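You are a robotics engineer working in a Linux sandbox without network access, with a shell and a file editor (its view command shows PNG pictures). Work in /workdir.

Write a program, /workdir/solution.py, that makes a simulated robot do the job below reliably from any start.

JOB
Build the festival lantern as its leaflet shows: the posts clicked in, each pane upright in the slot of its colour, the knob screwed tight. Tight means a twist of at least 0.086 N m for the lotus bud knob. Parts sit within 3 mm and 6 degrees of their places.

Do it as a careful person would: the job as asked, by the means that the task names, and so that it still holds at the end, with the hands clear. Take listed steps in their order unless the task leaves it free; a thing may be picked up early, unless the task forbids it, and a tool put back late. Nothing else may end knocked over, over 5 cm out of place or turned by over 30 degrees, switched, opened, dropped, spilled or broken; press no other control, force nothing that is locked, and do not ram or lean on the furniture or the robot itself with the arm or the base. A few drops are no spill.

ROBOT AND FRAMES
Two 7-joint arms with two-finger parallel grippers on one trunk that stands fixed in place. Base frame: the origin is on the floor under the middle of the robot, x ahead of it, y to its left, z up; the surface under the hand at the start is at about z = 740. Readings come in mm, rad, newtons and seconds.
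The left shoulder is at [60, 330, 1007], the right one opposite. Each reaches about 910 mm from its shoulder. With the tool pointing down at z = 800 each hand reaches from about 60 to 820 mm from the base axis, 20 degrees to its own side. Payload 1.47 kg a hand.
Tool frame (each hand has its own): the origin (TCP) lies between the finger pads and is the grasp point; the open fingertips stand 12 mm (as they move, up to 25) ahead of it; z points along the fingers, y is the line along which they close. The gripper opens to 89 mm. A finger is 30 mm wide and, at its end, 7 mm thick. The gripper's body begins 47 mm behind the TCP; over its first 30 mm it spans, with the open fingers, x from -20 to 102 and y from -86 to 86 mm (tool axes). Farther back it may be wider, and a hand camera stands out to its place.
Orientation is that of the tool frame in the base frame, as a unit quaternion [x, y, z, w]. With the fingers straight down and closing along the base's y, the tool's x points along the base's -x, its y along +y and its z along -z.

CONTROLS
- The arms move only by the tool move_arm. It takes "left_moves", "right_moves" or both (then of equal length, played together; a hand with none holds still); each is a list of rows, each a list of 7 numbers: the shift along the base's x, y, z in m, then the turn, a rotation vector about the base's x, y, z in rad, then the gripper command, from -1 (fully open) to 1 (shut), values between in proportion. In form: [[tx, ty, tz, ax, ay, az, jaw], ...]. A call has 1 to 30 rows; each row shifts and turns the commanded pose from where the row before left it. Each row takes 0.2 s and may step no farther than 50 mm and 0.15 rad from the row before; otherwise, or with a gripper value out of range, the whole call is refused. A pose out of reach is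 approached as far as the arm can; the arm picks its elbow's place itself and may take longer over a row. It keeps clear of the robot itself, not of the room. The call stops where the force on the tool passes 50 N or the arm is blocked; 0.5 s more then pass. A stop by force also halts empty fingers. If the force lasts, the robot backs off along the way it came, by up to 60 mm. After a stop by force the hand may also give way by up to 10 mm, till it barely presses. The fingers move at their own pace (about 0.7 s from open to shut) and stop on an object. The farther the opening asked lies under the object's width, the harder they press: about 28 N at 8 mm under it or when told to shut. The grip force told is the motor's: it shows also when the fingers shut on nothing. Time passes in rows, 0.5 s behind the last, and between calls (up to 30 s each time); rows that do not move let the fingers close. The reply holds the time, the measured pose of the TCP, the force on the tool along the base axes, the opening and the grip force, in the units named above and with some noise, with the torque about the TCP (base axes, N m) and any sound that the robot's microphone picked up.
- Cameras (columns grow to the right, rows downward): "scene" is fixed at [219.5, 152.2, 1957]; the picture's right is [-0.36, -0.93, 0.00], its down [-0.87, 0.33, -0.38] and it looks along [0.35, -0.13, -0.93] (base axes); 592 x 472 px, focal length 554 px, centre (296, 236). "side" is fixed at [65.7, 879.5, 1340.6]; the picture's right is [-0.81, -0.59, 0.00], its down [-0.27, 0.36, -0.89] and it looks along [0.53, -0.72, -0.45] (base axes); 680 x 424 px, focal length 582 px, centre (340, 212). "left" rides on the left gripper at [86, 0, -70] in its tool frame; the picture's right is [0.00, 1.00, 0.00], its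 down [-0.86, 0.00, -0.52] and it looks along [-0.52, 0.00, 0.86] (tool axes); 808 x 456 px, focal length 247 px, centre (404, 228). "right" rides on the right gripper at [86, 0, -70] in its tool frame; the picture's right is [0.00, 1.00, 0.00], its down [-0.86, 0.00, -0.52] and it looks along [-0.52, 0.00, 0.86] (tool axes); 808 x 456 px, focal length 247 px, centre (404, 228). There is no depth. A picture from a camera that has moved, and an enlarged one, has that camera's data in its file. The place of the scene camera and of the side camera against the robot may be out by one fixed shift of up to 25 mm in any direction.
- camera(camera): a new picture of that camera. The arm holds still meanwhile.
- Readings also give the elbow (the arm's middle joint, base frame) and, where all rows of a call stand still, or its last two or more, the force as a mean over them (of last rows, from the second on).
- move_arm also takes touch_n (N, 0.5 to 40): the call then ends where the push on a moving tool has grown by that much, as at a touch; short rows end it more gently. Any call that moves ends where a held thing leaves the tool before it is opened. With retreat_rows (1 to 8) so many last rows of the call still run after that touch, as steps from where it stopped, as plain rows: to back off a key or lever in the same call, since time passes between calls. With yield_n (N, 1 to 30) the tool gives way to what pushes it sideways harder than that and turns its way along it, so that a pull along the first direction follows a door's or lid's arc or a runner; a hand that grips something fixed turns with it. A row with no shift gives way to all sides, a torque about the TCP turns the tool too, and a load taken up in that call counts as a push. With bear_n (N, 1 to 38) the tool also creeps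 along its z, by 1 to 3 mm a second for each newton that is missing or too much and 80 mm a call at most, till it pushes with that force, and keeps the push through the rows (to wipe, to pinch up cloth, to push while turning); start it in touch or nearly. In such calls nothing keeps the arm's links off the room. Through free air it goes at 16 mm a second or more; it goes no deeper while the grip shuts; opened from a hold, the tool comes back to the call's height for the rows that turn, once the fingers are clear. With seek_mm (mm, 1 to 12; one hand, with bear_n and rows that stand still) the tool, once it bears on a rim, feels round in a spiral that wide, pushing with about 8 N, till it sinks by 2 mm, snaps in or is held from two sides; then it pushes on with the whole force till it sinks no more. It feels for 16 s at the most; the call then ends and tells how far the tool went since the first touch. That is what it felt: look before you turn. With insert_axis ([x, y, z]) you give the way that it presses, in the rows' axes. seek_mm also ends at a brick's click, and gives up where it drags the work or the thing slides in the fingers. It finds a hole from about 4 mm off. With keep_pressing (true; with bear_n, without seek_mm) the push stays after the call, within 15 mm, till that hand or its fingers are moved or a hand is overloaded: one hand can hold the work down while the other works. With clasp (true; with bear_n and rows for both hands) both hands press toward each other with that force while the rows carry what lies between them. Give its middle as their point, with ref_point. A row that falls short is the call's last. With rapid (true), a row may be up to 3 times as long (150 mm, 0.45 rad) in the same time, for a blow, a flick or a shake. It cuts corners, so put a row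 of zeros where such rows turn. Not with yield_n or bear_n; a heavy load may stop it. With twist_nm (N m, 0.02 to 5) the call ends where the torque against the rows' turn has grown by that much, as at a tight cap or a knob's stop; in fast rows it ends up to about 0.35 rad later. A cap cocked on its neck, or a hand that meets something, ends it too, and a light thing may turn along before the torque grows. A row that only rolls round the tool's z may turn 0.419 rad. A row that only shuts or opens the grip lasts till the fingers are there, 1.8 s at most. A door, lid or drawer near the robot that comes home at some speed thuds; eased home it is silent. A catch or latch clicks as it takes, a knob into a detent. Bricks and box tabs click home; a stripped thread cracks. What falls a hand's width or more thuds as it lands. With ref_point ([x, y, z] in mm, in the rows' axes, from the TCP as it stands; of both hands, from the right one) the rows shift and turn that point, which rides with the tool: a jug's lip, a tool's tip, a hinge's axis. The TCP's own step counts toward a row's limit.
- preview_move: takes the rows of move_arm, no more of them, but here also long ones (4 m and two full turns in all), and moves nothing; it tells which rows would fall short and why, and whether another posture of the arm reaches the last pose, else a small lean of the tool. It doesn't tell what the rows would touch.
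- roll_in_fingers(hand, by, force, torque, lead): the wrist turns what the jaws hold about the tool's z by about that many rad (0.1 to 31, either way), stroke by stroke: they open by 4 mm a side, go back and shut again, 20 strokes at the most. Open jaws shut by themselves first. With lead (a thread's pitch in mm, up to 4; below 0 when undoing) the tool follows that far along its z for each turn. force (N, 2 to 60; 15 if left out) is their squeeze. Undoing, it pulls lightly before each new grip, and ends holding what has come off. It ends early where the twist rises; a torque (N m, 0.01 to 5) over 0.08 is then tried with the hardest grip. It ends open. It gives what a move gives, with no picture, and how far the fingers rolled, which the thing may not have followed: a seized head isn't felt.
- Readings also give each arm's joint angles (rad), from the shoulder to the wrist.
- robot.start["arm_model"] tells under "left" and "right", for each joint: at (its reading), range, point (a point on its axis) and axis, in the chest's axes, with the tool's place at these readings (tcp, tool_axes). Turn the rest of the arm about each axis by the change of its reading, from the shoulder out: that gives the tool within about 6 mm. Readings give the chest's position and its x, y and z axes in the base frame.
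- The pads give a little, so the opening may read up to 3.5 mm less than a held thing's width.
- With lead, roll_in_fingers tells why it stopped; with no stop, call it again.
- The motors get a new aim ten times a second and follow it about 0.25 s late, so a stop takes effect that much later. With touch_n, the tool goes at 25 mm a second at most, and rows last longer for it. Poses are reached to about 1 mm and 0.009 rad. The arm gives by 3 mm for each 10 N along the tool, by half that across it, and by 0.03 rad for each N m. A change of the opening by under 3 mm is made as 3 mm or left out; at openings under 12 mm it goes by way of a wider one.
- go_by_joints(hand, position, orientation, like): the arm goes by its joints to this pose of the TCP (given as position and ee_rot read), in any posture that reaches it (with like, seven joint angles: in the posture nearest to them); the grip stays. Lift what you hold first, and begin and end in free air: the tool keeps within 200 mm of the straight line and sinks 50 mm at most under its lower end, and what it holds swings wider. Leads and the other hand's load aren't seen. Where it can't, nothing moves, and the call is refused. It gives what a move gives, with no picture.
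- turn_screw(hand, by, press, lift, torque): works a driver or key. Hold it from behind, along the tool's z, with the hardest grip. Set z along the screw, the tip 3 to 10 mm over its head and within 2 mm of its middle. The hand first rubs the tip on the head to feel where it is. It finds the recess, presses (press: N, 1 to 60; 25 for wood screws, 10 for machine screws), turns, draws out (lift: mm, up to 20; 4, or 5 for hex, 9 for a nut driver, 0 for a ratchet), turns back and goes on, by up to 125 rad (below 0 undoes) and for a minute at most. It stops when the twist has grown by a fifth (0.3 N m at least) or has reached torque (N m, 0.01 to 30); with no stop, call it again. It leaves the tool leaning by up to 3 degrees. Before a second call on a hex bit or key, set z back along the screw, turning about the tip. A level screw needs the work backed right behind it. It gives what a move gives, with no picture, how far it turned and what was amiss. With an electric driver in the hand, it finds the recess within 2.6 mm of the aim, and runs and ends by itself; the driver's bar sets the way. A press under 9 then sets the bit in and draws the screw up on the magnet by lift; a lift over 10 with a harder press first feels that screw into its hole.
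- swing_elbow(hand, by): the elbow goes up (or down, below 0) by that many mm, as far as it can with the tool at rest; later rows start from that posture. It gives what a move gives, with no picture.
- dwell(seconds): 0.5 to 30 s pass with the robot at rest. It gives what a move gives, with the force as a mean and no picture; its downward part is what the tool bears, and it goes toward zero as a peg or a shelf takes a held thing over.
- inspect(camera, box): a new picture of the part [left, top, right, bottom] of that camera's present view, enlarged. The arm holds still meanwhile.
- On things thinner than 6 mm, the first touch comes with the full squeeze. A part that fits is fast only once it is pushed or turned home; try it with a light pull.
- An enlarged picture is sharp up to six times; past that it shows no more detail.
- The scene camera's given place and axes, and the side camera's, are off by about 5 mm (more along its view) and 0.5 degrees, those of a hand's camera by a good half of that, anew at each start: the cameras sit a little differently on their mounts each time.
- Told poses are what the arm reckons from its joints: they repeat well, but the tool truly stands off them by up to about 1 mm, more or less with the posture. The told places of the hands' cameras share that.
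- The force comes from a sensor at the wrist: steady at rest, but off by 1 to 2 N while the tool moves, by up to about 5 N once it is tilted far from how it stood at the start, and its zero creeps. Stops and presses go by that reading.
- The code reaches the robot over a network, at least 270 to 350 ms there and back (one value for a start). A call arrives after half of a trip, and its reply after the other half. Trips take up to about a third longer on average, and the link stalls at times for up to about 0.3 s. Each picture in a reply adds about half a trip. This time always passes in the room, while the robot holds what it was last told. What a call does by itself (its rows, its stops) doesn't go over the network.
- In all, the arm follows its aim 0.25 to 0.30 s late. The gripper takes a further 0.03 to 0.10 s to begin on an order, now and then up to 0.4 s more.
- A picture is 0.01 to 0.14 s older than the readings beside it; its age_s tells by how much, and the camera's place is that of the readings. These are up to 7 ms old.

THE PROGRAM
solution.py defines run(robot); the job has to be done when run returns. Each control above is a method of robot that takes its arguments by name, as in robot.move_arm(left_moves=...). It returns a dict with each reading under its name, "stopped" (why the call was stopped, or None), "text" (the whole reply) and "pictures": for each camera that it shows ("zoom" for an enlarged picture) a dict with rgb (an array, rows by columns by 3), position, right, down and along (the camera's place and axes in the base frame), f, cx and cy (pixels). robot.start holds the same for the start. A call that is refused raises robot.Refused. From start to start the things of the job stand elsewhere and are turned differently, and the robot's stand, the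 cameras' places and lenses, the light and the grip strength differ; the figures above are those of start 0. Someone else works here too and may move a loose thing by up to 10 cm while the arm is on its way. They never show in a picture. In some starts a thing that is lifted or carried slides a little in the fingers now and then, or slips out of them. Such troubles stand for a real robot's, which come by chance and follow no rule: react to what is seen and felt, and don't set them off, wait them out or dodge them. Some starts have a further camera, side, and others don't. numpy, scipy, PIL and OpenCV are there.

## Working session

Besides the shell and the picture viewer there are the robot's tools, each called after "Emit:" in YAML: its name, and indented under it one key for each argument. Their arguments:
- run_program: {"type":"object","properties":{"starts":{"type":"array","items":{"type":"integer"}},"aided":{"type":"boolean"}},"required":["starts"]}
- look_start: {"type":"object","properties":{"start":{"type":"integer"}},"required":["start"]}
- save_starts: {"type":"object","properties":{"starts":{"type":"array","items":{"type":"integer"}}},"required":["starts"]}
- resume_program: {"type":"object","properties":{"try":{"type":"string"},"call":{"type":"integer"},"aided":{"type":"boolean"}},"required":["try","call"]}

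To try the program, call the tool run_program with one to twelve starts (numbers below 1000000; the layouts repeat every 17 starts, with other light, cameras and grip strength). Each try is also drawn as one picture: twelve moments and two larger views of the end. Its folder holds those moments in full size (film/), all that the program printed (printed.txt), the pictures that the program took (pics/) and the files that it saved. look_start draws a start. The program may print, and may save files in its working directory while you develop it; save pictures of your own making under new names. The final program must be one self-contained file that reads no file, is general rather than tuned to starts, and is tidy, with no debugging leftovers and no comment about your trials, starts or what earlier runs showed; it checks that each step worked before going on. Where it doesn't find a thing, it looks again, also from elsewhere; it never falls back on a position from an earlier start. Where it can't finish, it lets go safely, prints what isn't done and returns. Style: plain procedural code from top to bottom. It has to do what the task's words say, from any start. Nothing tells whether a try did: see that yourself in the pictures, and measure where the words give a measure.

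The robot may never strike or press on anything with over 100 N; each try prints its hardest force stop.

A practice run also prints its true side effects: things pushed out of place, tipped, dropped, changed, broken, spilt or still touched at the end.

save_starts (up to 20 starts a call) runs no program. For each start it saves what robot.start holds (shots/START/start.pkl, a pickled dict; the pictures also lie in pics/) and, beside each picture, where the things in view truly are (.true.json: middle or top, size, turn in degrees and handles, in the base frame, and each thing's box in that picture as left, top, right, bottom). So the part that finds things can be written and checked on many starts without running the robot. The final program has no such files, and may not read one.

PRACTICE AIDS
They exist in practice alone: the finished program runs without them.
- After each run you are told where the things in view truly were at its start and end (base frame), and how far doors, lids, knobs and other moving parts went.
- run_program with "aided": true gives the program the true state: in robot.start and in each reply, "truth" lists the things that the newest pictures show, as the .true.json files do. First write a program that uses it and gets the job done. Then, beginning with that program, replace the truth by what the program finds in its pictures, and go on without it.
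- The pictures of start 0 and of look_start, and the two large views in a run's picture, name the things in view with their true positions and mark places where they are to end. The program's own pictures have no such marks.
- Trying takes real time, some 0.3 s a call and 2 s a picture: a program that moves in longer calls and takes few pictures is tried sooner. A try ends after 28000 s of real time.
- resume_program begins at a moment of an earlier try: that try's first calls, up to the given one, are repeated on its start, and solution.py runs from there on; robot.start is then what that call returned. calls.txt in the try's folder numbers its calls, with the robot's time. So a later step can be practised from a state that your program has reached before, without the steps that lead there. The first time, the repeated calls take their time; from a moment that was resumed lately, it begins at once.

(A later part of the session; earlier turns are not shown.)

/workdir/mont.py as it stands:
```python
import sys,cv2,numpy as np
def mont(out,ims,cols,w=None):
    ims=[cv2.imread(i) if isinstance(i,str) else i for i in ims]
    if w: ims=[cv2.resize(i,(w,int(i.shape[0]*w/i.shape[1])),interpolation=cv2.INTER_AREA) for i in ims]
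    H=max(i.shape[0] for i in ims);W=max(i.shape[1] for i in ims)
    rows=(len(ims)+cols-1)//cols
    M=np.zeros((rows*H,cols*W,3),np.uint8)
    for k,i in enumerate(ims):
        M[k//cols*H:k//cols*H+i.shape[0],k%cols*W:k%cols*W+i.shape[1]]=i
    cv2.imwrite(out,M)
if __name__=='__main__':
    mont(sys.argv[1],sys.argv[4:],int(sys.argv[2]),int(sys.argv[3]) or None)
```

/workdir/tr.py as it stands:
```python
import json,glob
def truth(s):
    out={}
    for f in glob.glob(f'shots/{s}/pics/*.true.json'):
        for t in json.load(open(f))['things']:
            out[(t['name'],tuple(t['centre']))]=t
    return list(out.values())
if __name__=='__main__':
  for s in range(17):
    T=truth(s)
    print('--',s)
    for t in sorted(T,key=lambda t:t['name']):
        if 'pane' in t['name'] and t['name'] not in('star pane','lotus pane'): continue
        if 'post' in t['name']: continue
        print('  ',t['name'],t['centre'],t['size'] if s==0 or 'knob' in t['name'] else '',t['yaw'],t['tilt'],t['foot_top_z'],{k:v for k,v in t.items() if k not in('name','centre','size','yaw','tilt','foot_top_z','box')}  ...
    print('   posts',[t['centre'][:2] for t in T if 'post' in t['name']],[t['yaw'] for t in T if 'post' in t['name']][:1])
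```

Emit:
run_program:
  starts: [18,19,21,22,25,30]
  aided: true

```text
start 18: the program ran to its end; ended at 1100 s after 690 calls; force stops 0; side effects: none; picture: runs/025_start18/film.png
truly, at the start (base frame, mm): lantern base middle [612.0, -111.0, 756.0], turned -78.0 degrees; lantern lamp middle [783.0, -28.0, 790.0], turned 53.0 degrees; shadow drum middle [887.0, -209.0, 768.0], turned 171.0 degrees; carp pane middle [664.0, -299.0, 805.0], turned -91.0 degrees; star pane middle [769.0, -300.0, 805.0], turned -91.0 degrees; lotus pane middle [594.0, -298.0, 805.0], turned -91.0 degrees; moon pane middle [699.0, -300.0, 805.0], turned -91.0 degrees; hare pane middle [629.0, -299.0, 805.0], turned -91.0 degrees; drum pane middle [734.0, -300.0, 805.0], turned -91.0 degrees; top frame middle [616.0, 284.0, 772.0], turned -106.0 degrees; lantern roof middle [674.0, -514.0, 762.0], turned 21.0 degrees; lantern post middle [593.0, 101.0, 813.0], turned -95.0 degrees; lantern post middle [633.0, 98.0, 813.0], turned -95.0 degrees; lantern post middle [673.0, 95.0, 813.0], turned -95.0 degrees; lantern post middle [590.0, 62.0, 813.0], turned -95.0 degrees; lantern post middle [629.0, 58.0, 813.0], turned -95.0 degrees
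truly, at the end (base frame, mm): lantern base middle [462.0, -65.0, 756.0], turned -80.0 degrees; lantern lamp middle [462.0, -66.0, 808.0], turned 36.0 degrees; shadow drum middle [462.0, -66.0, 822.0], turned 169.0 degrees; carp pane middle [662.0, -299.0, 805.0], turned -91.0 degrees; star pane middle [766.0, -301.0, 805.0], turned -91.0 degrees; lotus pane middle [592.0, -298.0, 805.0], turned -91.0 degrees; moon pane middle [530.0, -53.0, 817.0], turned -79.0 degrees; hare pane middle [484.0, -1.0, 817.0], turned 160.0 degrees; drum pane middle [731.0, -300.0, 805.0], turned -91.0 degrees; top frame middle [616.0, 284.0, 772.0], turned -106.0 degrees; lantern roof middle [674.0, -514.0, 762.0], turned 21.0 degrees; lantern post middle [537.0, -93.0, 826.0], turned -92.0 degrees; lantern post middle [523.0, -14.0, 826.0], turned -98.0 degrees; lantern post middle [447.0, 13.0, 826.0], turned -79.0 degrees; lantern post middle [476.0, -144.0, 826.0], turned -102.0 degrees; lantern post middle [401.0, -117.0, 826.0], turned -129.0 degrees
survey ok #2-48 83s; stand_knob ok #48-85 104s;  lamp ok #85-119 51s;  drum ok #119-154 67s; slide_base ok #154-169 31s;  post 2 ok #169-210 64s;  post 1 ok #210-249 70s;  post 4 ok #249-288 62s;  post 3 ok #288-325 57s;  post 6 ok #325-364 60s;  post 5 ok #364-401 61s;  pane 1 ok #401-445 68s; set_pane pane 1 ok #401-445 68s;  pane 3 ok #445-526 102s; set_pane pane 3 ok #445-526 102s;  pane 6 FAILED #526-688 198s; set_pane pane 6 FAILED #526-688 198s; Not done: the green pane and what follows.
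cpu 160s calls 690 time 1099

start 19: the program ran to its end; ended at 492 s after 241 calls; force stops 0; side effects: none; picture: runs/025_start19/film.png
truly, at the start (base frame, mm): lantern base middle [527.0, -4.0, 756.0], turned 175.0 degrees; lantern lamp middle [723.0, -84.0, 790.0], turned 30.0 degrees; shadow drum middle [851.0, -113.0, 768.0], turned -71.0 degrees; carp pane middle [643.0, -163.0, 805.0], turned -92.0 degrees; star pane middle [748.0, -167.0, 805.0], turned -92.0 degrees; lotus pane middle [573.0, -160.0, 805.0], turned -92.0 degrees; moon pane middle [678.0, -164.0, 805.0], turned -92.0 degrees; hare pane middle [608.0, -161.0, 805.0], turned -92.0 degrees; drum pane middle [713.0, -166.0, 805.0], turned -92.0 degrees; top frame middle [524.0, 340.0, 772.0], turned 171.0 degrees; lantern roof middle [635.0, -391.0, 762.0], turned -34.0 degrees; lantern post middle [610.0, 205.0, 813.0], turned -90.0 degrees; lantern post middle [650.0, 205.0, 813.0], turned -90.0 degrees; lantern post middle [690.0, 205.0, 813.0], turned -90.0 degrees; lantern post middle [610.0, 165.0, 813.0], turned -90.0 degrees; lantern post middle [650.0, 165.0, 813.0], turned -90.0 degrees
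truly, at the end (base frame, mm): lantern base middle [527.0, -4.0, 756.0], turned 175.0 degrees; lantern lamp middle [527.0, -4.0, 808.0], turned 35.0 degrees; shadow drum middle [528.0, -3.0, 822.0], turned -64.0 degrees; carp pane middle [643.0, -163.0, 805.0], turned -92.0 degrees; star pane middle [748.0, -167.0, 805.0], turned -92.0 degrees; lotus pane middle [573.0, -160.0, 805.0], turned -92.0 degrees; moon pane middle [678.0, -164.0, 805.0], turned -92.0 degrees; hare pane middle [608.0, -161.0, 805.0], turned -92.0 degrees; drum pane middle [713.0, -166.0, 805.0], turned -92.0 degrees; top frame middle [524.0, 340.0, 772.0], turned 171.0 degrees; lantern roof middle [635.0, -391.0, 762.0], turned -34.0 degrees; lantern post middle [560.0, -77.0, 826.0], turned -85.0 degrees; lantern post middle [649.0, 205.0, 813.0], turned -90.0 degrees; lantern post middle [689.0, 205.0, 813.0], turned -90.0 degrees; lantern post middle [615.0, 118.0, 808.0], turned -97.0 degrees; lantern post middle [649.0, 165.0, 813.0], turned -90.0 degrees
survey ok #2-36 79s; stand_knob ok #36-64 80s;  lamp ok #64-96 51s;  drum ok #96-146 96s; slide_base ok #146-147 0s;  post 2 ok #147-184 58s;  post 1 FAILED #184-239 100s; Not done: the posts and what follows.
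cpu 87s calls 241 time 492

start 21: the program ran to its end; ended at 1612 s after 1029 calls; force stops 0; side effects: none; picture: runs/025_start21/film.png
truly, at the start (base frame, mm): lantern base middle [632.0, -16.0, 756.0], turned -87.0 degrees; lantern lamp middle [487.0, -39.0, 790.0], turned -176.0 degrees; shadow drum middle [476.0, -163.0, 768.0], turned 68.0 degrees; carp pane middle [687.0, -217.0, 805.0], turned -86.0 degrees; star pane middle [792.0, -210.0, 805.0], turned -86.0 degrees; lotus pane middle [617.0, -222.0, 805.0], turned -86.0 degrees; moon pane middle [722.0, -215.0, 805.0], turned -86.0 degrees; hare pane middle [652.0, -219.0, 805.0], turned -86.0 degrees; drum pane middle [757.0, -212.0, 805.0], turned -86.0 degrees; top frame middle [642.0, 423.0, 772.0], turned -164.0 degrees; lantern roof middle [811.0, -426.0, 762.0], turned 138.0 degrees; lantern post middle [571.0, 202.0, 813.0], turned -75.0 degrees; lantern post middle [610.0, 212.0, 813.0], turned -75.0 degrees; lantern post middle [648.0, 222.0, 813.0], turned -75.0 degrees; lantern post middle [581.0, 163.0, 813.0], turned -75.0 degrees; lantern post middle [620.0, 173.0, 813.0], turned -75.0 degrees
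truly, at the end (base frame, mm): lantern base middle [510.0, -13.0, 756.0], turned -88.0 degrees; lantern lamp middle [511.0, -13.0, 808.0], turned 175.0 degrees; shadow drum middle [511.0, -13.0, 822.0], turned 52.0 degrees; carp pane middle [441.0, -14.0, 817.0], turned -88.0 degrees; star pane middle [477.0, -74.0, 817.0], turned 151.0 degrees; lotus pane middle [547.0, -71.0, 817.0], turned -149.0 degrees; moon pane middle [580.0, -11.0, 817.0], turned -88.0 degrees; hare pane middle [543.0, 49.0, 817.0], turned 152.0 degrees; drum pane middle [475.0, 47.0, 817.0], turned -148.0 degrees; top frame middle [510.0, -13.0, 914.0], turned 152.0 degrees; lantern roof middle [511.0, -13.0, 914.0], turned 152.0 degrees; lantern post middle [581.0, -51.0, 826.0], turned -81.0 degrees; lantern post middle [579.0, 29.0, 826.0], turned -87.0 degrees; lantern post middle [508.0, 67.0, 826.0], turned -68.0 degrees; lantern post middle [513.0, -93.0, 826.0], turned -107.0 degrees; lantern post middle [442.0, -55.0, 826.0], turned -107.0 degrees
survey ok #2-38 84s; stand_knob ok #38-62 69s;  lamp ok #62-96 61s;  drum ok #96-129 59s; slide_base ok #129-143 33s;  post 2 ok #143-176 55s;  post 1 ok #176-216 60s;  post 4 ok #216-253 57s;  post 3 ok #253-288 55s;  post 6 ok #288-329 61s;  post 5 ok #329-366 59s;  pane 2 ok #366-405 69s; set_pane pane 2 ok #366-405 69s;  pane 4 ok #405-471 80s; set_pane pane 4 ok #405-471 80s;  pane 1 ok #471-539 80s; set_pane pane 1 ok #471-539 80s;  pane 6 ok #539-668 152s; set_pane pane 6 ok #539-668 152s;  pane 3 ok #668-730 75s; set_pane pane 3 ok #668-730 75s;  pane 5 ok #730-796 78s; set_pane pane 5 ok #730-796 78s; set_panes_upright {} ok #796-806 11s;  frame ok #806-869 73s;  roof ok #869-928 71s;  knob ok #928-1021 246s; The lantern is built.
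cpu 111s calls 1029 time 1612

start 22: the program ran to its end; ended at 1780 s after 1155 calls; force stops 0; side effects: none; picture: runs/025_start22/film.png
truly, at the start (base frame, mm): lantern base middle [663.0, -66.0, 756.0], turned -92.0 degrees; lantern lamp middle [509.0, 8.0, 790.0], turned 125.0 degrees; shadow drum middle [435.0, -8.0, 768.0], turned -173.0 degrees; carp pane middle [673.0, -240.0, 805.0], turned -90.0 degrees; star pane middle [778.0, -240.0, 805.0], turned -90.0 degrees; lotus pane middle [603.0, -240.0, 805.0], turned -90.0 degrees; moon pane middle [708.0, -240.0, 805.0], turned -90.0 degrees; hare pane middle [638.0, -240.0, 805.0], turned -90.0 degrees; drum pane middle [743.0, -240.0, 805.0], turned -90.0 degrees; top frame middle [586.0, 295.0, 772.0], turned 8.0 degrees; lantern roof middle [707.0, -480.0, 762.0], turned -57.0 degrees; lantern post middle [618.0, 136.0, 813.0], turned -99.0 degrees; lantern post middle [657.0, 130.0, 813.0], turned -99.0 degrees; lantern post middle [697.0, 123.0, 813.0], turned -99.0 degrees; lantern post middle [612.0, 96.0, 813.0], turned -99.0 degrees; lantern post middle [651.0, 90.0, 813.0], turned -99.0 degrees
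truly, at the end (base frame, mm): lantern base middle [487.0, -45.0, 756.0], turned -93.0 degrees; lantern lamp middle [487.0, -46.0, 808.0], turned 93.0 degrees; shadow drum middle [486.0, -46.0, 822.0], turned 148.0 degrees; carp pane middle [418.0, -42.0, 817.0], turned -93.0 degrees; star pane middle [448.0, -103.0, 817.0], turned 147.0 degrees; lotus pane middle [518.0, -107.0, 817.0], turned -153.0 degrees; moon pane middle [556.0, -50.0, 817.0], turned -93.0 degrees; hare pane middle [524.0, 13.0, 817.0], turned 147.0 degrees; drum pane middle [459.0, 11.0, 817.0], turned -153.0 degrees; top frame middle [487.0, -45.0, 914.0], turned -32.0 degrees; lantern roof middle [486.0, -44.0, 914.0], turned -33.0 degrees; lantern post middle [554.0, -89.0, 826.0], turned -93.0 degrees; lantern post middle [558.0, -9.0, 826.0], turned -86.0 degrees; lantern post middle [491.0, 35.0, 826.0], turned -74.0 degrees; lantern post middle [482.0, -125.0, 826.0], turned -123.0 degrees; lantern post middle [415.0, -81.0, 826.0], turned -123.0 degrees
survey ok #2-37 82s; stand_knob ok #37-73 89s;  lamp ok #73-123 77s;  drum ok #123-163 79s; slide_base ok #163-177 32s;  post 2 ok #177-226 82s;  post 1 ok #226-267 61s;  post 4 ok #267-303 57s;  post 3 ok #303-341 59s;  post 6 ok #341-377 57s;  post 5 ok #377-413 58s;  pane 5 ok #413-454 70s; set_pane pane 5 ok #413-454 70s;  pane 3 ok #454-518 79s; set_pane pane 3 ok #454-518 79s;  pane 6 ok #518-580 75s; set_pane pane 6 ok #518-580 75s;  pane 1 ok #580-687 133s; set_pane pane 1 ok #580-687 133s;  pane 4 ok #687-751 79s; set_pane pane 4 ok #687-751 79s;  pane 2 ok #751-817 79s; set_pane pane 2 ok #751-817 79s; set_panes_upright {} ok #817-920 113s;  frame ok #920-975 65s;  roof ok #975-1034 70s;  knob ok #1034-1151 264s; The lantern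 is built.
cpu 128s calls 1155 time 1779

start 25: the program ran to its end; ended at 1920 s after 1260 calls; force stops 0; side effects: none; picture: runs/025_start25/film.png
truly, at the start (base frame, mm): lantern base middle [520.0, -6.0, 756.0], turned 91.0 degrees; lantern lamp middle [564.0, 185.0, 790.0], turned 84.0 degrees; shadow drum middle [835.0, -47.0, 768.0], turned -59.0 degrees; carp pane middle [633.0, -184.0, 805.0], turned -86.0 degrees; star pane middle [738.0, -177.0, 805.0], turned -86.0 degrees; lotus pane middle [563.0, -188.0, 805.0], turned -86.0 degrees; moon pane middle [668.0, -182.0, 805.0], turned -86.0 degrees; hare pane middle [598.0, -186.0, 805.0], turned -86.0 degrees; drum pane middle [703.0, -179.0, 805.0], turned -86.0 degrees; top frame middle [712.0, 349.0, 772.0], turned -86.0 degrees; lantern roof middle [754.0, -395.0, 762.0], turned 27.0 degrees; lantern post middle [704.0, 194.0, 813.0], turned -115.0 degrees; lantern post middle [740.0, 177.0, 813.0], turned -115.0 degrees; lantern post middle [776.0, 159.0, 813.0], turned -115.0 degrees; lantern post middle [687.0, 158.0, 813.0], turned -115.0 degrees; lantern post middle [723.0, 141.0, 813.0], turned -115.0 degrees
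truly, at the end (base frame, mm): lantern base middle [520.0, -6.0, 756.0], turned 91.0 degrees; lantern lamp middle [520.0, -6.0, 808.0], turned 66.0 degrees; shadow drum middle [520.0, -5.0, 822.0], turned -39.0 degrees; carp pane middle [590.0, -6.0, 817.0], turned -89.0 degrees; star pane middle [554.0, 54.0, 817.0], turned 151.0 degrees; lotus pane middle [484.0, 53.0, 817.0], turned -150.0 degrees; moon pane middle [451.0, -6.0, 817.0], turned -89.0 degrees; hare pane middle [486.0, -67.0, 817.0], turned 150.0 degrees; drum pane middle [556.0, -66.0, 817.0], turned -150.0 degrees; top frame middle [520.0, -6.0, 914.0], turned -149.0 degrees; lantern roof middle [520.0, -7.0, 914.0], turned 91.0 degrees; lantern post middle [521.0, -86.0, 826.0], turned -139.0 degrees; lantern post middle [451.0, -47.0, 826.0], turned -149.0 degrees; lantern post middle [451.0, 33.0, 826.0], turned -139.0 degrees; lantern post middle [590.0, -46.0, 826.0], turned -178.0 degrees; lantern post middle [589.0, 35.0, 826.0], turned -173.0 degrees
survey ok #2-37 81s; stand_knob ok #37-67 81s;  lamp ok #67-98 54s;  drum ok #98-135 71s; slide_base ok #135-136 0s;  post 1 ok #136-176 66s;  post 2 ok #176-211 56s;  post 3 ok #211-245 56s;  post 4 ok #245-279 58s;  post 5 ok #279-351 114s;  post 6 ok #351-430 123s;  pane 2 ok #430-472 73s; set_pane pane 2 ok #430-472 73s;  pane 4 ok #472-552 98s; set_pane pane 4 ok #472-552 98s;  pane 1 ok #552-618 76s; set_pane pane 1 ok #552-618 76s;  pane 6 ok #618-682 78s; set_pane pane 6 ok #618-682 78s;  pane 3 ok #682-770 103s; set_pane pane 3 ok #682-770 103s;  pane 5 ok #770-840 88s; set_pane pane 5 ok #770-840 88s; set_panes_upright {} ok #840-1063 253s;  frame ok #1063-1116 61s;  roof ok #1116-1173 69s;  knob ok #1173-1252 235s; The lantern is built.
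cpu 128s calls 1260 time 1919

start 30: the program ran to its end; ended at 1693 s after 1274 calls; force stops 0; side effects: none; picture: runs/025_start30/film.png
truly, at the start (base frame, mm): lantern base middle [615.0, 32.0, 756.0], turned -98.0 degrees; lantern lamp middle [772.0, 49.0, 790.0], turned 96.0 degrees; shadow drum middle [695.0, 319.0, 768.0], turned 74.0 degrees; carp pane middle [630.0, -192.0, 805.0], turned -91.0 degrees; star pane middle [735.0, -194.0, 805.0], turned -91.0 degrees; lotus pane middle [560.0, -190.0, 805.0], turned -91.0 degrees; moon pane middle [665.0, -193.0, 805.0], turned -91.0 degrees; hare pane middle [595.0, -191.0, 805.0], turned -91.0 degrees; drum pane middle [700.0, -194.0, 805.0], turned -91.0 degrees; top frame middle [630.0, 512.0, 772.0], turned -88.0 degrees; lantern roof middle [759.0, -370.0, 762.0], turned 160.0 degrees; lantern post middle [527.0, 233.0, 813.0], turned -89.0 degrees; lantern post middle [567.0, 234.0, 813.0], turned -89.0 degrees; lantern post middle [607.0, 234.0, 813.0], turned -89.0 degrees; lantern post middle [527.0, 193.0, 813.0], turned -89.0 degrees; lantern post middle [567.0, 194.0, 813.0], turned -89.0 degrees
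truly, at the end (base frame, mm): lantern base middle [514.0, -1.0, 756.0], turned -99.0 degrees; lantern lamp middle [514.0, -1.0, 808.0], turned 94.0 degrees; shadow drum middle [514.0, -1.0, 822.0], turned 39.0 degrees; star pane middle [471.0, -56.0, 817.0], turned 142.0 degrees; lotus pane middle [540.0, -66.0, 817.0], turned -159.0 degrees; hare pane middle [556.0, 54.0, 817.0], turned 142.0 degrees; drum pane middle [488.0, 62.0, 817.0], turned -159.0 degrees; top frame middle [515.0, -1.0, 914.0], turned -159.0 degrees; lantern roof middle [514.0, -1.0, 914.0], turned -158.0 degrees; lantern post middle [577.0, -51.0, 826.0], turned -87.0 degrees; lantern post middle [502.0, -81.0, 826.0], turned -93.0 degrees; lantern post middle [440.0, -31.0, 826.0], turned -79.0 degrees; lantern post middle [588.0, 28.0, 826.0], turned -104.0 degrees; lotus bud knob middle [1030.0, -162.0, 753.0], turned 37.0 degrees
survey ok #2-38 82s; stand_knob ok #38-53 39s;  lamp ok #53-86 59s;  drum ok #86-117 53s; slide_base ok #117-130 24s;  post 2 ok #130-175 77s;  post 1 ok #175-210 54s;  post 4 ok #210-246 57s;  post 3 ok #246-302 76s;  post 6 ok #302-336 54s;  post 5 ok #336-371 54s;  pane 2 ok #371-412 70s;  pane 2 ok #442-443 0s; set_pane pane 2 ok #371-443 110s;  pane 4 ok #443-548 119s; set_pane pane 4 ok #443-548 119s;  pane 1 ok #548-616 81s; set_pane pane 1 ok #548-616 81s;  pane 6 ok #616-692 87s; set_pane pane 6 ok #616-692 87s;  pane 3 ok #692-756 75s; set_pane pane 3 ok #692-756 75s;  pane 5 ok #756-837 88s; set_pane pane 5 ok #756-837 88s; set_panes_upright {} ok #837-1054 236s;  frame ok #1054-1111 63s;  roof ok #1111-1172 70s;  knob FAILED #1172-1262 96s; Not done: the knob and what follows.
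cpu 146s calls 1274 time 1692
```

```bash
cd /workdir && cat lg.sh; W=150 ./lg.sh 025_start18 526 600 | sed 's/ T \[[^]]*\]//' | grep -v PEEK | head -120
```

```text
#!/bin/bash
# lg.sh RUN FROM TO : compact log between call numbers
awk -v a=$2 -v b=$3 'match($0,/#[0-9]+ t/){n=substr($0,RSTART+1,RLENGTH-3)+0} n>b{exit} n>=a' /workdir/runs/$1*/log.txt | grep -v "travel\|fit \[[0-9]*\] scene\|^ *[<>] find_lost\|^ *> \(find_again\|let_go\|plan_move\|take\|look_at\)\|^ *< \(find_again\|let_go\) True" | sed 's/stopped in row \([0-9]*\)[^:]*: \(.\{30\}\).*/STOP\1 \2/; s/{.touch_n.: \([0-9]*\)}/T\1/; s/^ *//; s/  */ /g; s/\[ /[/g' | cut -c1-${W:-125}
#528 t897 l24 [420.1 700.5 1038.6] F [-0.5 -0.4 -0.1] w 88.8 0.1 
#530 t901 r13 [571.3 -300. 922.4] F [0.9 -0.1 -0.4] w 16.8 0.1 
fit [323] right rack [677.7 -299.5 739.9] yaw 88.8 z [0. 0.] moved [-0.1 0.3 -0.1] 0.4deg ev 0.79 0.48 281
fit [324] right rack [677.7 -299.5 739.9] yaw 88.8 z [0. 0.] moved [-0.1 0.3 -0.1] 0.4deg ev 0.79 0.48 281
> find rack view:right [679.8 -299.8 751. ] 150
fit [325] right rack [712.7 -300. 739.8] yaw -91.2 z [-0. 0.] moved [-0.3 -0.3 -0.2] 0.0deg ev 0.74 0.46 290
< find True 
< look_at False 
< grasp False 
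< take False 
> find base view:scene [461. -65.5 757.8] 140
< find True 
> find rack view:scene [712.7 -300. 750.8] 140
< find True 
< plan_move [@base right grip15/5 0.00 0.00] 
> grasp pane 6 right grip15/5 0.00
#538 t911 r5 [566.9 -316. 920.4] F [0.9 -0.3 -0.6] w 16.8 0.1 
fit [335] right rack [677.5 -298.7 739.8] yaw 88.9 z [0. 0.] moved [0.5 -0.4 -0.2] 0.1deg ev 0.80 0.41 238
fit [336] right rack [677.5 -298.7 739.8] yaw 88.9 z [0. 0.] moved [0.5 -0.4 -0.2] 0.2deg ev 0.81 0.41 238
> find rack view:right [676. -299.3 751.1] 150
fit [337] right rack [712.4 -299.6 739.8] yaw -91.3 z [-0. 0.] moved [0.3 -0.5 -0.2] 0.1deg ev 0.71 0.43 255
< find True 
< look_at False 
< grasp False 
< take False 
> find base view:scene [461. -65.5 757.8] 140
< find True 
> find rack view:scene [712.4 -299.6 750.8] 140
< find True 
< plan_move [@base right grip0/5 0.00 0.00] 
> grasp pane 6 right grip0/5 0.00
#546 t920 r5 [567.9 -298.2 923.6] F [1. -0.2 -0.6] w 16.8 0.0 
fit [347] right rack [677.5 -299.4 739.8] yaw 88.6 z [0. 0.] moved [0.3 0.2 -0.2] 0.5deg ev 0.80 0.48 280
fit [348] right pane 6 [590.5 -298.3 745.7] yaw 88.8 z [0.1 0.1] moved [0.5 1.3 -0.1] 0.4deg ev 0.93 0.57 230
< look_at True 
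< grasp False 
< take False 
> find base view:scene [461. -65.5 757.8] 140
< find True 
> find rack view:scene [677.5 -299.4 751. ] 140
< find True 
< plan_move [@rack right grip20/59 0.00 0.00] 
> grasp pane 6 right grip20/59 0.00
#552 t930 r16 [773.5 -301.5 911.1] F [1. 0. -0.8] w 73.5 0.1 
fit [358] right rack [702.6 -297.6 739.9] yaw -91.0 z [-0. -0.] moved [0.5 -1.8 -0.1] 0.9deg ev 0.25 0.12 154
fit [359] right rack [702.6 -297.6 740. ] yaw -91.4 z [0. -0.] moved [0.5 -0.8 -0. ] 0.5deg ev 0.26 0.13 155
> find rack view:right [711.1 -300.8 751. ] 150
< find False 
> find rack view:scene [711.1 -300.8 751. ] 150
< find False 
> find rack view:side [711.1 -300.8 751. ] 150
fit [360] side rack [722.7 -304.2 740. ] yaw -90.9 z [-0. 0.] moved [-0.6 1.6 -0. ] 0.7deg ev 0.48 0.33 400
fit [361] side rack [834.4 -312.6 740. ] yaw 83.8 z [0. 0.] moved [0. -0.8 -0. ] 0.3deg ev 0.31 0.21 400
< find False 
< find_again False (3s)
< look_at False (3s)
< grasp False (3s)
< take False (3s)
> find_seated rack scene
< find_seated False 
> find rack view:scene
< find False 
> find_seated rack side
< find_seated False 
> find rack view:side
fit [368] side rack [711.5 -299.7 740. ] yaw -90.4 z [-0. 0.] moved [-0.9 5.5 0. ] 0.2deg ev 0.51 0.30 400
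fit [369] side rack [618.6 -307.7 740. ] yaw -90.7 z [-0. -0.] moved [0.6 -8.8 -0. ] 0.3deg ev 0.47 0.32 400
< find False 
#565 t946 r23 [419.4 -699.5 1040.8] F [0.7 -0.2 -0.5] w 73.5 0.1 
> find_seated rack scene
< find_seated False 
> find rack view:scene
< find True 
< plan_move [@rack right grip35/59 0.00 0.00] 
> grasp pane 6 right grip35/59 0.00
#569 t955 r22 [757.3 -300.3 902.1] F [0.5 0. -0.3] w 73.5 0.1 
fit [371] right rack [717.2 -304.5 740.1] yaw -91.1 z [0. 0.] moved [-0.4 -0.1 0.1] 0.3deg ev 0.49 0.48 285
fit [372] right rack [717.2 -304.6 740.1] yaw -91.0 z [0. 0.] moved [-0.4 -0.2 0.1] 0.3deg ev 0.48 0.48 285
> find rack view:right [711.6 -300.4 751. ] 150
< find False 
> find rack view:scene [711.6 -300.4 751. ] 150
< find True 
< look_at False 
< grasp False 
< take False 
> find base view:scene [461. -65.5 757.8] 140
< find False 
< plan_move [@rack right grip20/59 0.00 0.00] 
> grasp pane 6 right grip20/59 0.00
#576 t963 r9 [752.3 -288.5 911.3] F [0.6 0. -0.5] w 73.5 0.0 
fit [380] right rack [690.7 -327.9 740.1] yaw -67.6 z [-0. 0.] moved [-0.4 0.1 0.1] 0.4deg ev 0.29 0.42 186
fit [381] right rack [694. -326.1 739.9] yaw -69.3 z [0. -0.] moved [-1.1 1.9 -0.1] 0.9deg ev 0.25 0.40 232
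> find rack view:right [697.1 -318. 751. ] 150
< find False 
> find rack view:scene [697.1 -318. 751. ] 150
< find False 
> find rack view:side [697.1 -318. 751. ] 150
fit [382] side rack [717.6 -301.1 740. ] yaw -90.5 z [-0. 0.] moved [-0.6 1.8 0. ] 0.3deg ev 0.54 0.33 400
fit [383] side rack [644.4 -295.4 740. ] yaw -91.6 z [0. 0.] moved [-0.7 4.7 0. ] 0.3deg ev 0.57 0.28 400
fit [384] side rack [729. -412. 740.] yaw -66.7 z [0. 0.] moved [0.3 -1.3 -0. ] 0.7deg ev 0.20 0.35 400
< find False 
< find_again False (3s)
< look_at False (3s)
< grasp False (3s)
< take False (3s)
> find base view:scene [461. -65.5 757.8] 140
< find True 
> find_seated rack scene
< find_seated False 
> find rack view:scene
< find False 
> find_seated rack side
< find_seated False 
> find rack view:side
fit [391] side rack [710.9 -299.6 740. ] yaw -90.5 z [-0. 0.] moved [-0.7 3.9 0. ] 0.3deg ev 0.53 0.30 400
fit [392] side rack [618.5 -306.9 740. ] yaw -90.8 z [-0. 0.] moved [0.4 -8.1 -0. ] 0.4deg ev 0.51 0.33 400
< find False 
#591 t982 r21 [420.2 -699.7 1041.4] F [0.4 0.2 -0.3] w 73.5 0.0 
> find_seated rack scene
< find_seated False 
```

```bash
cd /workdir && W=150 ./lg.sh 025_start19 184 205 | sed 's/ T \[[^]]*\]//' | grep -v PEEK | head -40; echo; W=150 ./lg.sh 025_start30 1172 1215 | sed 's/ T \[[^]]*\]//' | grep -v PEEK | head -50
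```

```text
#186 t377 r13 [419.9 -700.2 1038.3] F [0. -0.1 0.4] w 88.7 0.1 
#187 t378 r1 [420. -699.3 1039.4] F [0. -0.2 0.3] w 88.7 0.1 
#188 t382 l14 [609.1 165.7 927.4] F [-0.2 0.4 0. ] w 26.8 0.1 
fit [146] left block [648.1 185.5 740.2] yaw 0.3 z [0. 0.] moved [0.3 -0.1 0.2] 0.2deg ev 0.99 0.48 144
fit [147] left post 1 [608.2 165.2 745.1] yaw 0.3 z [0.1 0.1] moved [-0. -0.1 -0.1] 0.1deg ev 0.88 0.69 285
< look_at True 
#190 t383 l1 [608.1 165.8 923.2] F [-0.2 -0.1 0. ] w 26.8 0.1 
#191 t387 l2 T5 [608.6 165. 863.6] F [-0.2 -0.4 -0.2] w 26.8 0.1 
#192 t388 l1 T5 [608.6 164.9 863.8] F [-0.4 -0.3 -0.1] w 26.8 0.1 
#193 t389 l1 T5 [609. 166.2 862.6] F [0.2 0.1 -0.5] w 26.8 0.1 
#194 t390 l1 T5 [607.9 165.2 862.9] F [-0.1 -0.2 0. ] w 26.8 0.0 
#195 t391 l1 [608. 165.3 862.8] F [-0.4 -0.3 -0.1] w 12.1 20.4 
< grasp True 
#196 t393 l1 T6 [607.7 165.4 890.8] F [-0.3 -0.1 -0.7] w 12.1 20.2 
< take True 
> put post 1 @base 5.76
#197 t395 l9 [613.4 73.2 959.8] F [-0.3 -0.2 -0.2] w 3.6 0.1 STOP5 the held thing left the tool; 
< put False 
> find frame view:scene [523.6 339.6 772. ] 140
< find False 
> find_seated post 1 scene
> fit_seated post 1 @block [view:scene]
< fit_seated False 
> fit_seated post 1 @base [view:scene]
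< fit_seated False 
< find_seated False 
> find post 1 view:scene
< find False 
> find_seated post 1 side
> fit_seated post 1 @block [view:side]
fit [157] side block [646.5 187.5 740.1] yaw 0.7 z [0.1 0. ] moved [-1.6 2. 0.1] 0.4deg ev 0.82 0.54 293
fit [157] side post 1 [608.4 165.4 745. ] yaw 0.3 z [-1.7 3.2] moved [0.2 0. -0.1] 3.7deg ev 0.57 0.21 293
< fit_seated False 
> fit_seated post 1 @base [view:side]
fit [158] side base [524.8 -3.4 740.2] yaw -5.2 z [0. 0.1] moved [-0.3 -0.2 0.1] 0.3deg ev 0.80 0.66 400
fit [158] side post 1 [604.8 -10.7 757.9] yaw -5.5 z [-0.6 1.7] moved [0. 0.1 -0.1] 1.7deg ev 0.46 0.25 290
< fit_seated False 
< find_seated False 
> find post 1 view:side
fit [159] side post 1 [622.2 94.9 746.1] yaw -71.0 z [19. -54.] moved [-3.5 10.7 0.1] 0.3deg ev 0.62 0.75 289

#1174 t1576 r21 [419.6 -700.2 1040.4] F [-0.8 0. 0.1] w 50.7 0.0 
#1176 t1578 go_by_joints r0 [419.8 -699.9 1040.8] F [-0.6 -0.1 -0.1] w 50.7 0.0 
#1178 t1582 l15 [530.7 358.6 832.1] F [0.2 0.1 -0.1] w 41.1 0.0 
fit [524] left knob [520.3 357.4 752.4] yaw 6.0 z [56.9 6. ] moved [-0.5 0.7 0.4] 2.1deg ev 0.24 0.54 195
fit [525] left knob [520.3 354.7 752.4] yaw 13.3 z [55.6 13.2] moved [0.1 -0.2 0.4] 0.0deg ev 0.48 0.53 195
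fit [526] left knob [520.4 354.6 752.4] yaw 13.7 z [55.5 13.6] moved [0.1 0.1 0.4] 0.9deg ev 0.49 0.53 195
fit [527] left knob [544.9 340.1 752.5] yaw 111.8 z [-21.2 53.1] moved [-0.4 0.3 0.5] 2.6deg ev 0.49 0.52 187
fit [528] left knob [557.1 361.4 752.4] yaw -174.3 z [-56.9 -5.7] moved [-0.4 0.4 0.4] 0.9deg ev 0.39 0.47 220
fit [529] left knob [522.4 374.8 752.1] yaw -47.5 z [38.6 -42.1] moved [0.1 -1.4 0.1] 3.6deg ev 0.60 0.44 195
fit [530] left knob [540.5 359.6 740. ] yaw -0.0 z [0. 0.] moved [-0.6 0.1 -0. ] 0.0deg ev 0.86 0.68 137
< look_at True 
< grasp False 
< take False 
< plan_move [@roof left grip0/26.6 0.00 5.37] 
> grasp knob left grip0/26.6 0.00
#1182 t1587 l3 [539.7 358.9 834.2] F [0.2 -0.1 -0.2] w 41.1 0.0 
fit [535] left knob [540.4 359.6 739.9] yaw 0.0 z [0. -0.] moved [-0.1 0. -0.1] 0.0deg ev 0.91 0.70 148
< look_at True 
#1185 t1589 l1 [540.3 359.9 829.3] F [0. 0.2 -0.5] w 41.1 0.0 
#1187 t1593 l2 T5 [540.1 359.3 768.6] F [0.2 0.1 -0.5] w 41.1 0.1 
#1189 t1594 l1 T5 [540.7 359.5 769.4] F [0. 0.1 -0.3] w 41.1 0.2 
#1191 t1596 l1 T5 [540.2 359.4 768.9] F [0.1 0.1 -0.3] w 41.1 0.0 
#1193 t1598 l1 [540.5 359.3 769.2] F [0.2 0.2 -0.3] w 25.9 22.3 
< grasp True 
#1195 t1600 l1 T6 [539.9 359.6 780.7] F [0.1 -0.1 -0.6] w 25.9 21.9 
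< take True 
> put knob @roof 5.37
#1197 t1606 l21 [513.3 -2. 991. ] F [0.1 0.1 -0.5] w 25.5 21.7 
> watch right knob @roof
#1199 t1612 r22 [595. -311.1 928.8] F [-0.1 0.4 0.3] w 88.8 0.1 
< watch True 
fit [536, 537, 538] left knob [511.9 -2. 963.2] yaw -30.7 z [2.3 1. ] moved [-1.3 -0.1 1.3] 2.5deg ev 0.89 0.56 377
fit [536, 537, 538] left base [512.9 -3.1 739.7] yaw -38.4 z [0.1 -0. ] moved [-1. -0.6 -0.3] 0.2deg ev 0.00 0.00 0
fit [539, 540, 541] left knob [511.8 -2.1 963.8] yaw -30.5 z [4. 0.4] moved [0.4 -1.2 -0.7] 5.3deg ev 0.96 0.57 378
fit [539, 540, 541] left base [512.4 -3.2 739.7] yaw -38.3 z [0.2 -0. ] moved [-0.5 -0.1 -0.1] 0.1deg ev 0.00 0.00 0
< look_at_joint True 
> insert knob @roof 5.37
#1204 t1615 l1 [513.2 -2.1 991.8] F [0.1 0.1 -0.5] w 25.5 21.7 
#1207 t1617 l1 T5 [513.2 -3. 981.8] F [0.3 0.1 -0.3] w 25.5 21.6 
fit [542, 543] left knob [513.2 -2.9 952.9] yaw -30.9 z [0.3 0.2] moved [-0.5 0.2 0.3] 0.2deg ev 0.97 0.58 307
fit [542, 543] left base [514.1 -3. 740.2] yaw -38.4 z [-0.1 -0. ] moved [1.6 0.2 0.2] 0.1deg ev 0.00 0.00 0
< look_at_joint True 
> enter knob @roof 5.37 [0. 0. 0.] [0.1 0.1 -0.5]
#1212 t1620 l1 [512.9 -2.8 979.1] F [0.1 0. -0.5] w 25.5 21.9 
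#1215 t1622 l1 [514. -3. 978.4] F [0.1 0. -0.6] w 25.5 21.6 
```

```bash
cd /workdir && for r in 18 19 21 22 25 30; do echo == $r $(grep -c '> find [a-z]* view:scene \[' runs/025_start$r/log.txt) $(grep -o '> find [a-z]* view:scene \[' runs/025_start$r/log.txt | sort | uniq -c | awk '{printf "%s:%s ",$4,$1}'); done; grep -n "scene rack\|scene base" runs/025_start18/log.txt | awk 'NR%9==0' | head -14 | cut -c1-150;  W=150 ./lg.sh 025_start30 1215 1250 | sed 's/ T \[[^]]*\]//' | grep -v PEEK | head -60; cat dev/off.py
```

```text
== 18 47 base:15 block:1 drum:1 frame:1 knob:1 lamp:1 leaflet:1 rack:25 roof:1
== 19 2 frame:2
== 21 0
== 22 0
== 25 2 base:2
== 30 1 knob:1
174:  fit [60] scene rack [ 713.8 -300.7  740. ] yaw -91.5 z [-0.  0.] moved [-0.  -0.2  0. ] 0.1deg ev 0.80 0.36 400
250:   fit [83] scene rack [ 678.6 -299.8  740. ] yaw 88.6 z [-0.  0.] moved [-0.3 -0.1  0. ] 0.1deg ev 0.92 0.40 400
486:  fit [134] scene rack [ 714.4 -307.9  740. ] yaw -80.6 z [ 0. -0.] moved [ 0.2  0.2 -0. ] 0.2deg ev 0.54 0.37 400
721: fit [188] scene rack [ 678.8 -299.6  740. ] yaw 88.9 z [0. 0.] moved [ 0.1  0.2 -0. ] 2.0deg ev 0.64 0.32 400
1001:  fit [245] scene base [460.5 -63.7 740. ] yaw 39.5 z [-0.  0.] moved [-1.4  0.2 -0. ] 0.1deg ev 0.97 0.45 400
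1249:   fit [304] scene rack [ 678.3 -299.5  740. ] yaw 88.7 z [-0.  0.] moved [-0.7 -0.   0. ] 0.2deg ev 0.80 0.39 400
1402:  fit [344] scene rack [ 676.1 -299.6  740. ] yaw 88.2 z [-0.  0.] moved [-0.6  0.2  0. ] 0.3deg ev 0.86 0.41 400
1540: fit [386] scene base [461.6 -62.4 740. ] yaw 39.8 z [ 0. -0.] moved [ 0.7 -0.3 -0. ] 1.4deg ev 0.61 0.28 400
1641:    fit [418] scene rack [ 694.1 -352.6  740. ] yaw -59.8 z [-0. -0.] moved [-0.5  0.5  0. ] 2.2deg ev 0.45 0.50 38
#1215 t1622 l1 [514. -3. 978.4] F [0.1 0. -0.6] w 25.5 21.6 
#1218 t1624 l1 [513.9 -3.1 978.6] F [0.2 -0.1 -0.5] w 25.5 21.5 
#1221 t1626 l1 [514.1 -2.7 976.3] F [0. 0.3 -0.5] w 25.5 22.0 
#1224 t1628 l1 [513.9 -3.2 975.3] F [0. 0.2 -0.3] w 25.5 22.3 
#1227 t1630 l1 [514.3 -1.6 974. ] F [0. 0. -0.6] w 25.5 22.0 
#1230 t1632 l1 [513.6 -2.8 972.9] F [0. 0. -0.3] w 25.5 22.3 
< enter True 
> lower knob @roof
#1233 t1634 l8 T3 [513.7 -2.7 972.7] F [-0.2 0.2 -0.2] w 25.5 22.2 STOP2 the force on the tool changed 
< lower True 
< insert True 
< put True 
> screw knob @roof
#1236 t1655 roll_in_fingers l0 {'by': 20, 'force': 15, 'torque': 0.13, 'lead': 1.0} [514.3 -1.7 971.3] F [0.1 0.3 -0.2] w 0.0 23.1 the g
#1239 t1658 l1 [514.3 -1.7 971.3] F [0.2 0.3 -0.2] w 41.1 0.1 
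> check_seat knob @roof
> fit_seated knob @roof [view:left view:right]
fit [544, 545] left base [514.3 -2.7 740.3] yaw -38.3 z [-0.1 0.1] moved [0.3 0.3 0.3] 0.1deg ev 0.00 0.00 0
fit [544, 545] left knob [513.8 -3.3 936.7] yaw -40.9 z [1.2 -0.1] moved [-0.2 -0.9 0.7] 1.1deg ev 0.43 0.11 357
fit [546, 547] left base [514.5 -2.8 740.3] yaw -38.3 z [-0.1 0.1] moved [0.1 -0.1 0. ] 0.0deg ev 0.00 0.00 0
fit [546, 547] left knob [514.4 -3.1 940. ] yaw -40.7 z [0.7 -2.1] moved [0.3 -1.3 1.7] 2.3deg ev 0.46 0.10 375
fit [548, 549] left base [514.6 -2.9 740.3] yaw -38.3 z [-0.2 0.1] moved [0.1 -0.1 -0. ] 0.1deg ev 0.00 0.00 0
fit [548, 549] left knob [514.4 -2.8 941.4] yaw -40.8 z [1.6 -1.4] moved [0.3 -1. 1.1] 2.1deg ev 0.44 0.10 372
fit [550, 551] left base [514.6 -2.9 740.3] yaw -38.3 z [-0.2 0.1] moved [0. -0. 0.] 0.0deg ev 0.00 0.00 0
fit [550, 551] left knob [514.2 -3. 942.8] yaw -40.7 z [1.2 -0.3] moved [0. -1.2 0.5] 1.2deg ev 0.43 0.09 373
< fit_seated False 
< check_seat False 
< screw False 
> release knob @roof left
#1244 t1661 l1 [514.3 -1.7 971.3] F [0.2 0.3 -0.2] w 41.1 0.0 
#1247 t1663 l2 [509.1 -2.4 1035.4] F [-0.1 0. -0.7] w 41.1 0.1 
> check_seat knob @roof
> fit_seated knob @roof [view:left view:right]
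fit [552, 553] left base [514.6 -2.8 740.4] yaw -38.4 z [-0.2 0.1] moved [0. 0.1 0.1] 0.1deg ev 0.00 0.00 0
fit [552, 553] left knob [513. -2. 937.7] yaw -40.8 z [1.9 -0.5] moved [-1.1 -0.2 1.4] 2.0deg ev 0.40 0.11 322
fit [554, 555] left base [514.5 -2.8 740.4] yaw -38.4 z [-0.1 0.1] moved [-0.1 0.1 0. ] 0.0deg ev 0.00 0.00 0
fit [554, 555] left knob [513.5 -2.2 939.4] yaw -40.8 z [-0.4 -0.2] moved [-0.6 -0.4 1. ] 0.6deg ev 0.39 0.11 324
fit [556, 557] left base [514.5 -2.7 740.5] yaw -38.4 z [-0.1 0.1] moved [-0. 0. 0.] 0.0deg ev 0.00 0.00 0
fit [556, 557] left knob [513.8 -2.5 941. ] yaw -40.9 z [-0.8 0.5] moved [-0.3 -0.6 0.6] 0.9deg ev 0.42 0.10 327
fit [558, 559] left base [514.6 -2.7 740.5] yaw -38.4 z [-0.2 0.1] moved [0. -0. 0.] 0.0deg ev 0.00 0.00 0
fit [558, 559] left knob [514.1 -2.7 943.4] yaw -40.8 z [0.8 -0.6] moved [-0. -0.9 0.9] 1.0deg ev 0.38 0.10 325
< fit_seated False 
< check_seat False 
< release False 
> find_seated knob scene
> fit_seated knob @roof [view:scene]
< fit_seated False 
< find_seated False 
> find knob view:scene
< find True (2s)
< plan_move None 
< plan_move None 
< plan_move None 
< plan_move None 
< plan_move None 
< plan_move None 
< plan_move None 
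< plan_move None 
< bring False (12s)
# offline helpers
import glob,pickle,sys,time,json,os
sys.path.insert(0,'/workdir'); os.chdir('/workdir')
exec(''.join(open(f).read() for f in sorted(glob.glob('/workdir/src/*.py'))))
from mont import mont
from tr import truth
np.set_printoptions(suppress=True,precision=2,linewidth=170)
draw_shapes()
def init(d):
    STATE.clear(); THINGS.clear(); STATE.update({k:v for k,v in d.items() if k!='pictures'})
    read_arm_model(d)
    STATE['gains']={}; STATE['mounts']={c:ORIGIN for c in d['pictures']}
    STATE['first views']={c:make_view(c,p) for c,p in d['pictures'].items()}
def overlay(view,things,k=1):
    im=np.clip(view['rgb'][:,:,::-1],0,255).astype(np.uint8).copy()
    if k!=1: im=cv2.resize(im,None,fx=k,fy=k,interpolation=cv2.INTER_CUBIC)
    if not things: return im
    P,n=edges_in_sight(view,things,3000)
    for q in (project(view,P)+.5)*k-.5: cv2.circle(im,tuple((q*8).round().astype(int).tolist()),5,(255,255,0),-1,cv2.LINE_AA,3)
    return im
class Still:
    """a robot that stands parked; zooms are cut from saved tiles"""
    def __init__(s,d):
        s.start=d; s.d=d
        for t in d['tiles']: t['rgb']=cv2.imdecode(t['rgb'],1)
    def camera(s,camera): return {'pictures':{camera:s.d['pictures'][camera]}}
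    def inspect(s,camera,box):
        p=dict(s.d['pictures'][camera]); H,W=p['rgb'].shape[:2]; k=min(W/(box[2]-box[0]),H/(box[3]-box[1]))
        z=dict(p,f=p['f']*k,cx=(p['cx']-box[0])*k,cy=(p['cy']-box[1])*k); size=(round((box[2]-box[0])*k),round((box[3]-box[1])*k)); out=np.zeros((size[1],size[0],3),np.uint8)
        for t in [p]+(s.d['tiles'] if camera=='scene' else []):
            a=z['f']/t['f']; M=np.array([[a,0,z['cx']-.5-a*(t['cx']-.5)],[0,a,z['cy']-.5-a*(t['cy']-.5)]])
            cv2.warpAffine(t['rgb'],M,size,out,cv2.INTER_LINEAR,cv2.BORDER_TRANSPARENT)
        z['rgb']=out; return {'pictures':{'zoom':z}}
import zlib
def snap(run,fid):
    """state just before fit number fid of a run -> views, free, args"""
    d=glob.glob(f'/workdir/runs/{run}*')[0]; f=open(d+'/snaps.bin','rb')
    while True:
        k,b=pickle.load(f)
        if k>fid: break
        last=b
        if k==fid: break
    st,th,vs,(free,a)=pickle.loads(zlib.decompress(last)); STATE.clear(); STATE.update(st); THINGS.clear()
    for n,t in th.items(): THINGS[n]=dict(t,shape=SHAPES[t['kind']])
    for v in vs:
        js=[(abs(int(os.path.basename(j).split('_')[0])-v['call']*1.03),j) for j in glob.glob(d+'/pics/*.json') if (lambda c:abs(c['f']-v['f'])<.06 and norm(vec(*c['position'])-v['told'][0])<.11 and abs(c['cx']-.5-v['centre'][0])<.11)(json.load(open(j)))]
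        p=min(js)[1][:-4]+'png'; v['rgb']=cv2.imread(p)[:,:,::-1].astype(np.float32)*STATE['gains'].get(v['camera'],1); v['maps']={}
    return vs,[(THINGS[n],p,w) for n,p,w in free],a
```

```bash
cd /workdir && grep -n "roll_in_fingers" runs/025_start30/log.txt | cut -c1-900; grep -n "roll_in_fingers" runs/025_start2[125]/log.txt | sed 's/ T \[[^]]*\]//' | cut -c14-330; grep -h "heard" runs/025_start*/log.txt | grep -v snap | sed 's/ T \[[^]]*\]//' | cut -c1-260 | head; ls runs/025_start30/pics | tail -22 | grep png | tr '\n' ' '; python3 mont.py v/a.png 2 800 runs/025_start30/f0542.jpg runs/025_start30/f0538.jpg runs/025_start30/f0544.jpg runs/025_start30/f0545.jpg
```

```text
2367:  #1236 t1655 roll_in_fingers l0 {'by': 20, 'force': 15, 'torque': 0.13, 'lead': 1.0} [514.3  -1.7 971.3] F [ 0.1  0.3 -0.2] T [-60  20  10] w 0.0 23.1 the grip shut on nothing heard: thud | fingers rolled: 3.316 | strokes: 2 | stopped: the grip shut on nothing
t21/log.txt:1873:  #988 t1482 roll_in_fingers l0 {'by': 20, 'force': 15, 'torque': 0.13, 'lead': 1.0} [510.6 -10.7 969.4] F [-0.3  0.3 -0.3] w 38.4 0.0  fingers rolled: 19.024 | strokes: 7
t21/log.txt:1889:  #998 t1548 roll_in_fingers l0 {'by': 20, 'force': 15, 'torque': 0.13, 'lead': 1.0} [509.1 -12.2 968.7] F [-0.3  0.  -0.3] w 38.4 0.1  fingers rolled: 15.359 | strokes: 6
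t21/log.txt:1906:  #1010 t1589 roll_in_fingers l0 {'by': 20, 'force': 15, 'torque': 0.13, 'lead': 1.0} [509.7 -13.2 965.4] F [-0.2  0.1 -0.2] w 38.4 0.0 the twist at the wrist rose to the torque asked for fingers rolled: 3.613 | strokes: 4 | stopped: the twist at the wrist rose to the torque asked for
t22/log.txt:2123:  #1122 t1652 roll_in_fingers r0 {'by': 20, 'force': 15, 'torque': 0.13, 'lead': 1.0} [486.  -46.3 967.3] F [-1.  -2.1 -0.5] w 38.7 0.0  fingers rolled: 18.326 | strokes: 7
t22/log.txt:2139:  #1132 t1720 roll_in_fingers r0 {'by': 20, 'force': 15, 'torque': 0.13, 'lead': 1.0} [485.6 -45.5 966.3] F [-1.1 -2.4 -0.4] w 38.7 0.0  fingers rolled: 15.708 | strokes: 6
t22/log.txt:2155:  #1140 t1759 roll_in_fingers r0 {'by': 20, 'force': 15, 'torque': 0.13, 'lead': 1.0} [486.2 -46.1 965.4] F [-1.  -2.4 -0.8] w 38.4 0.1 the twist at the wrist rose to the torque asked for fingers rolled: 3.595 | strokes: 4 | stopped: the twist at the wrist rose to the torque asked for
t25/log.txt:2259:  #1221 t1788 roll_in_fingers r0 {'by': 20, 'force': 15, 'torque': 0.13, 'lead': 1.0} [518.9  -7.5 971.2] F [-0.2 -1.2 -0.2] w 38.7 0.1  fingers rolled: 18.5 | strokes: 7
t25/log.txt:2276:  #1233 t1858 roll_in_fingers r0 {'by': 20, 'force': 15, 'torque': 0.13, 'lead': 1.0} [518.7  -6.6 966.9] F [-0.1 -0.9  0. ] w 38.7 0.1  fingers rolled: 15.533 | strokes: 6
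t25/log.txt:2291:  #1241 t1896 roll_in_fingers r0 {'by': 20, 'force': 15, 'torque': 0.13, 'lead': 1.0} [519.1  -6.2 965. ] F [-0.2 -1.  -0.2] w 39.2 0.0 the twist at the wrist rose to the torque asked for fingers rolled: 3.578 | strokes: 4 | stopped: the twist at the wrist rose to the torque asked for
   #106 t248  r20  [643.8 -34.5 950.6] F [0.3 0.2 0.3] w 49.1 0.1 stopped in row 13 (right hand): the held thing left the tool; the commanded pose is now the measured one heard: thud | stopped in row 13 (right hand): the held thing left the tool; the commanded
  #1236 t1655 roll_in_fingers l0 {'by': 20, 'force': 15, 'torque': 0.13, 'lead': 1.0} [514.3  -1.7 971.3] F [ 0.1  0.3 -0.2] w 0.0 23.1 the grip shut on nothing heard: thud | fingers rolled: 3.316 | strokes: 2 | stopped: the grip shut on nothing
982_scene.png 984_scene.png 986_scene.png 988_scene.png 990_scene.png 992_scene.png 993_zoom.png 995_scene.png 997_scene.png 998_zoom.png 999_zoom.png 
```

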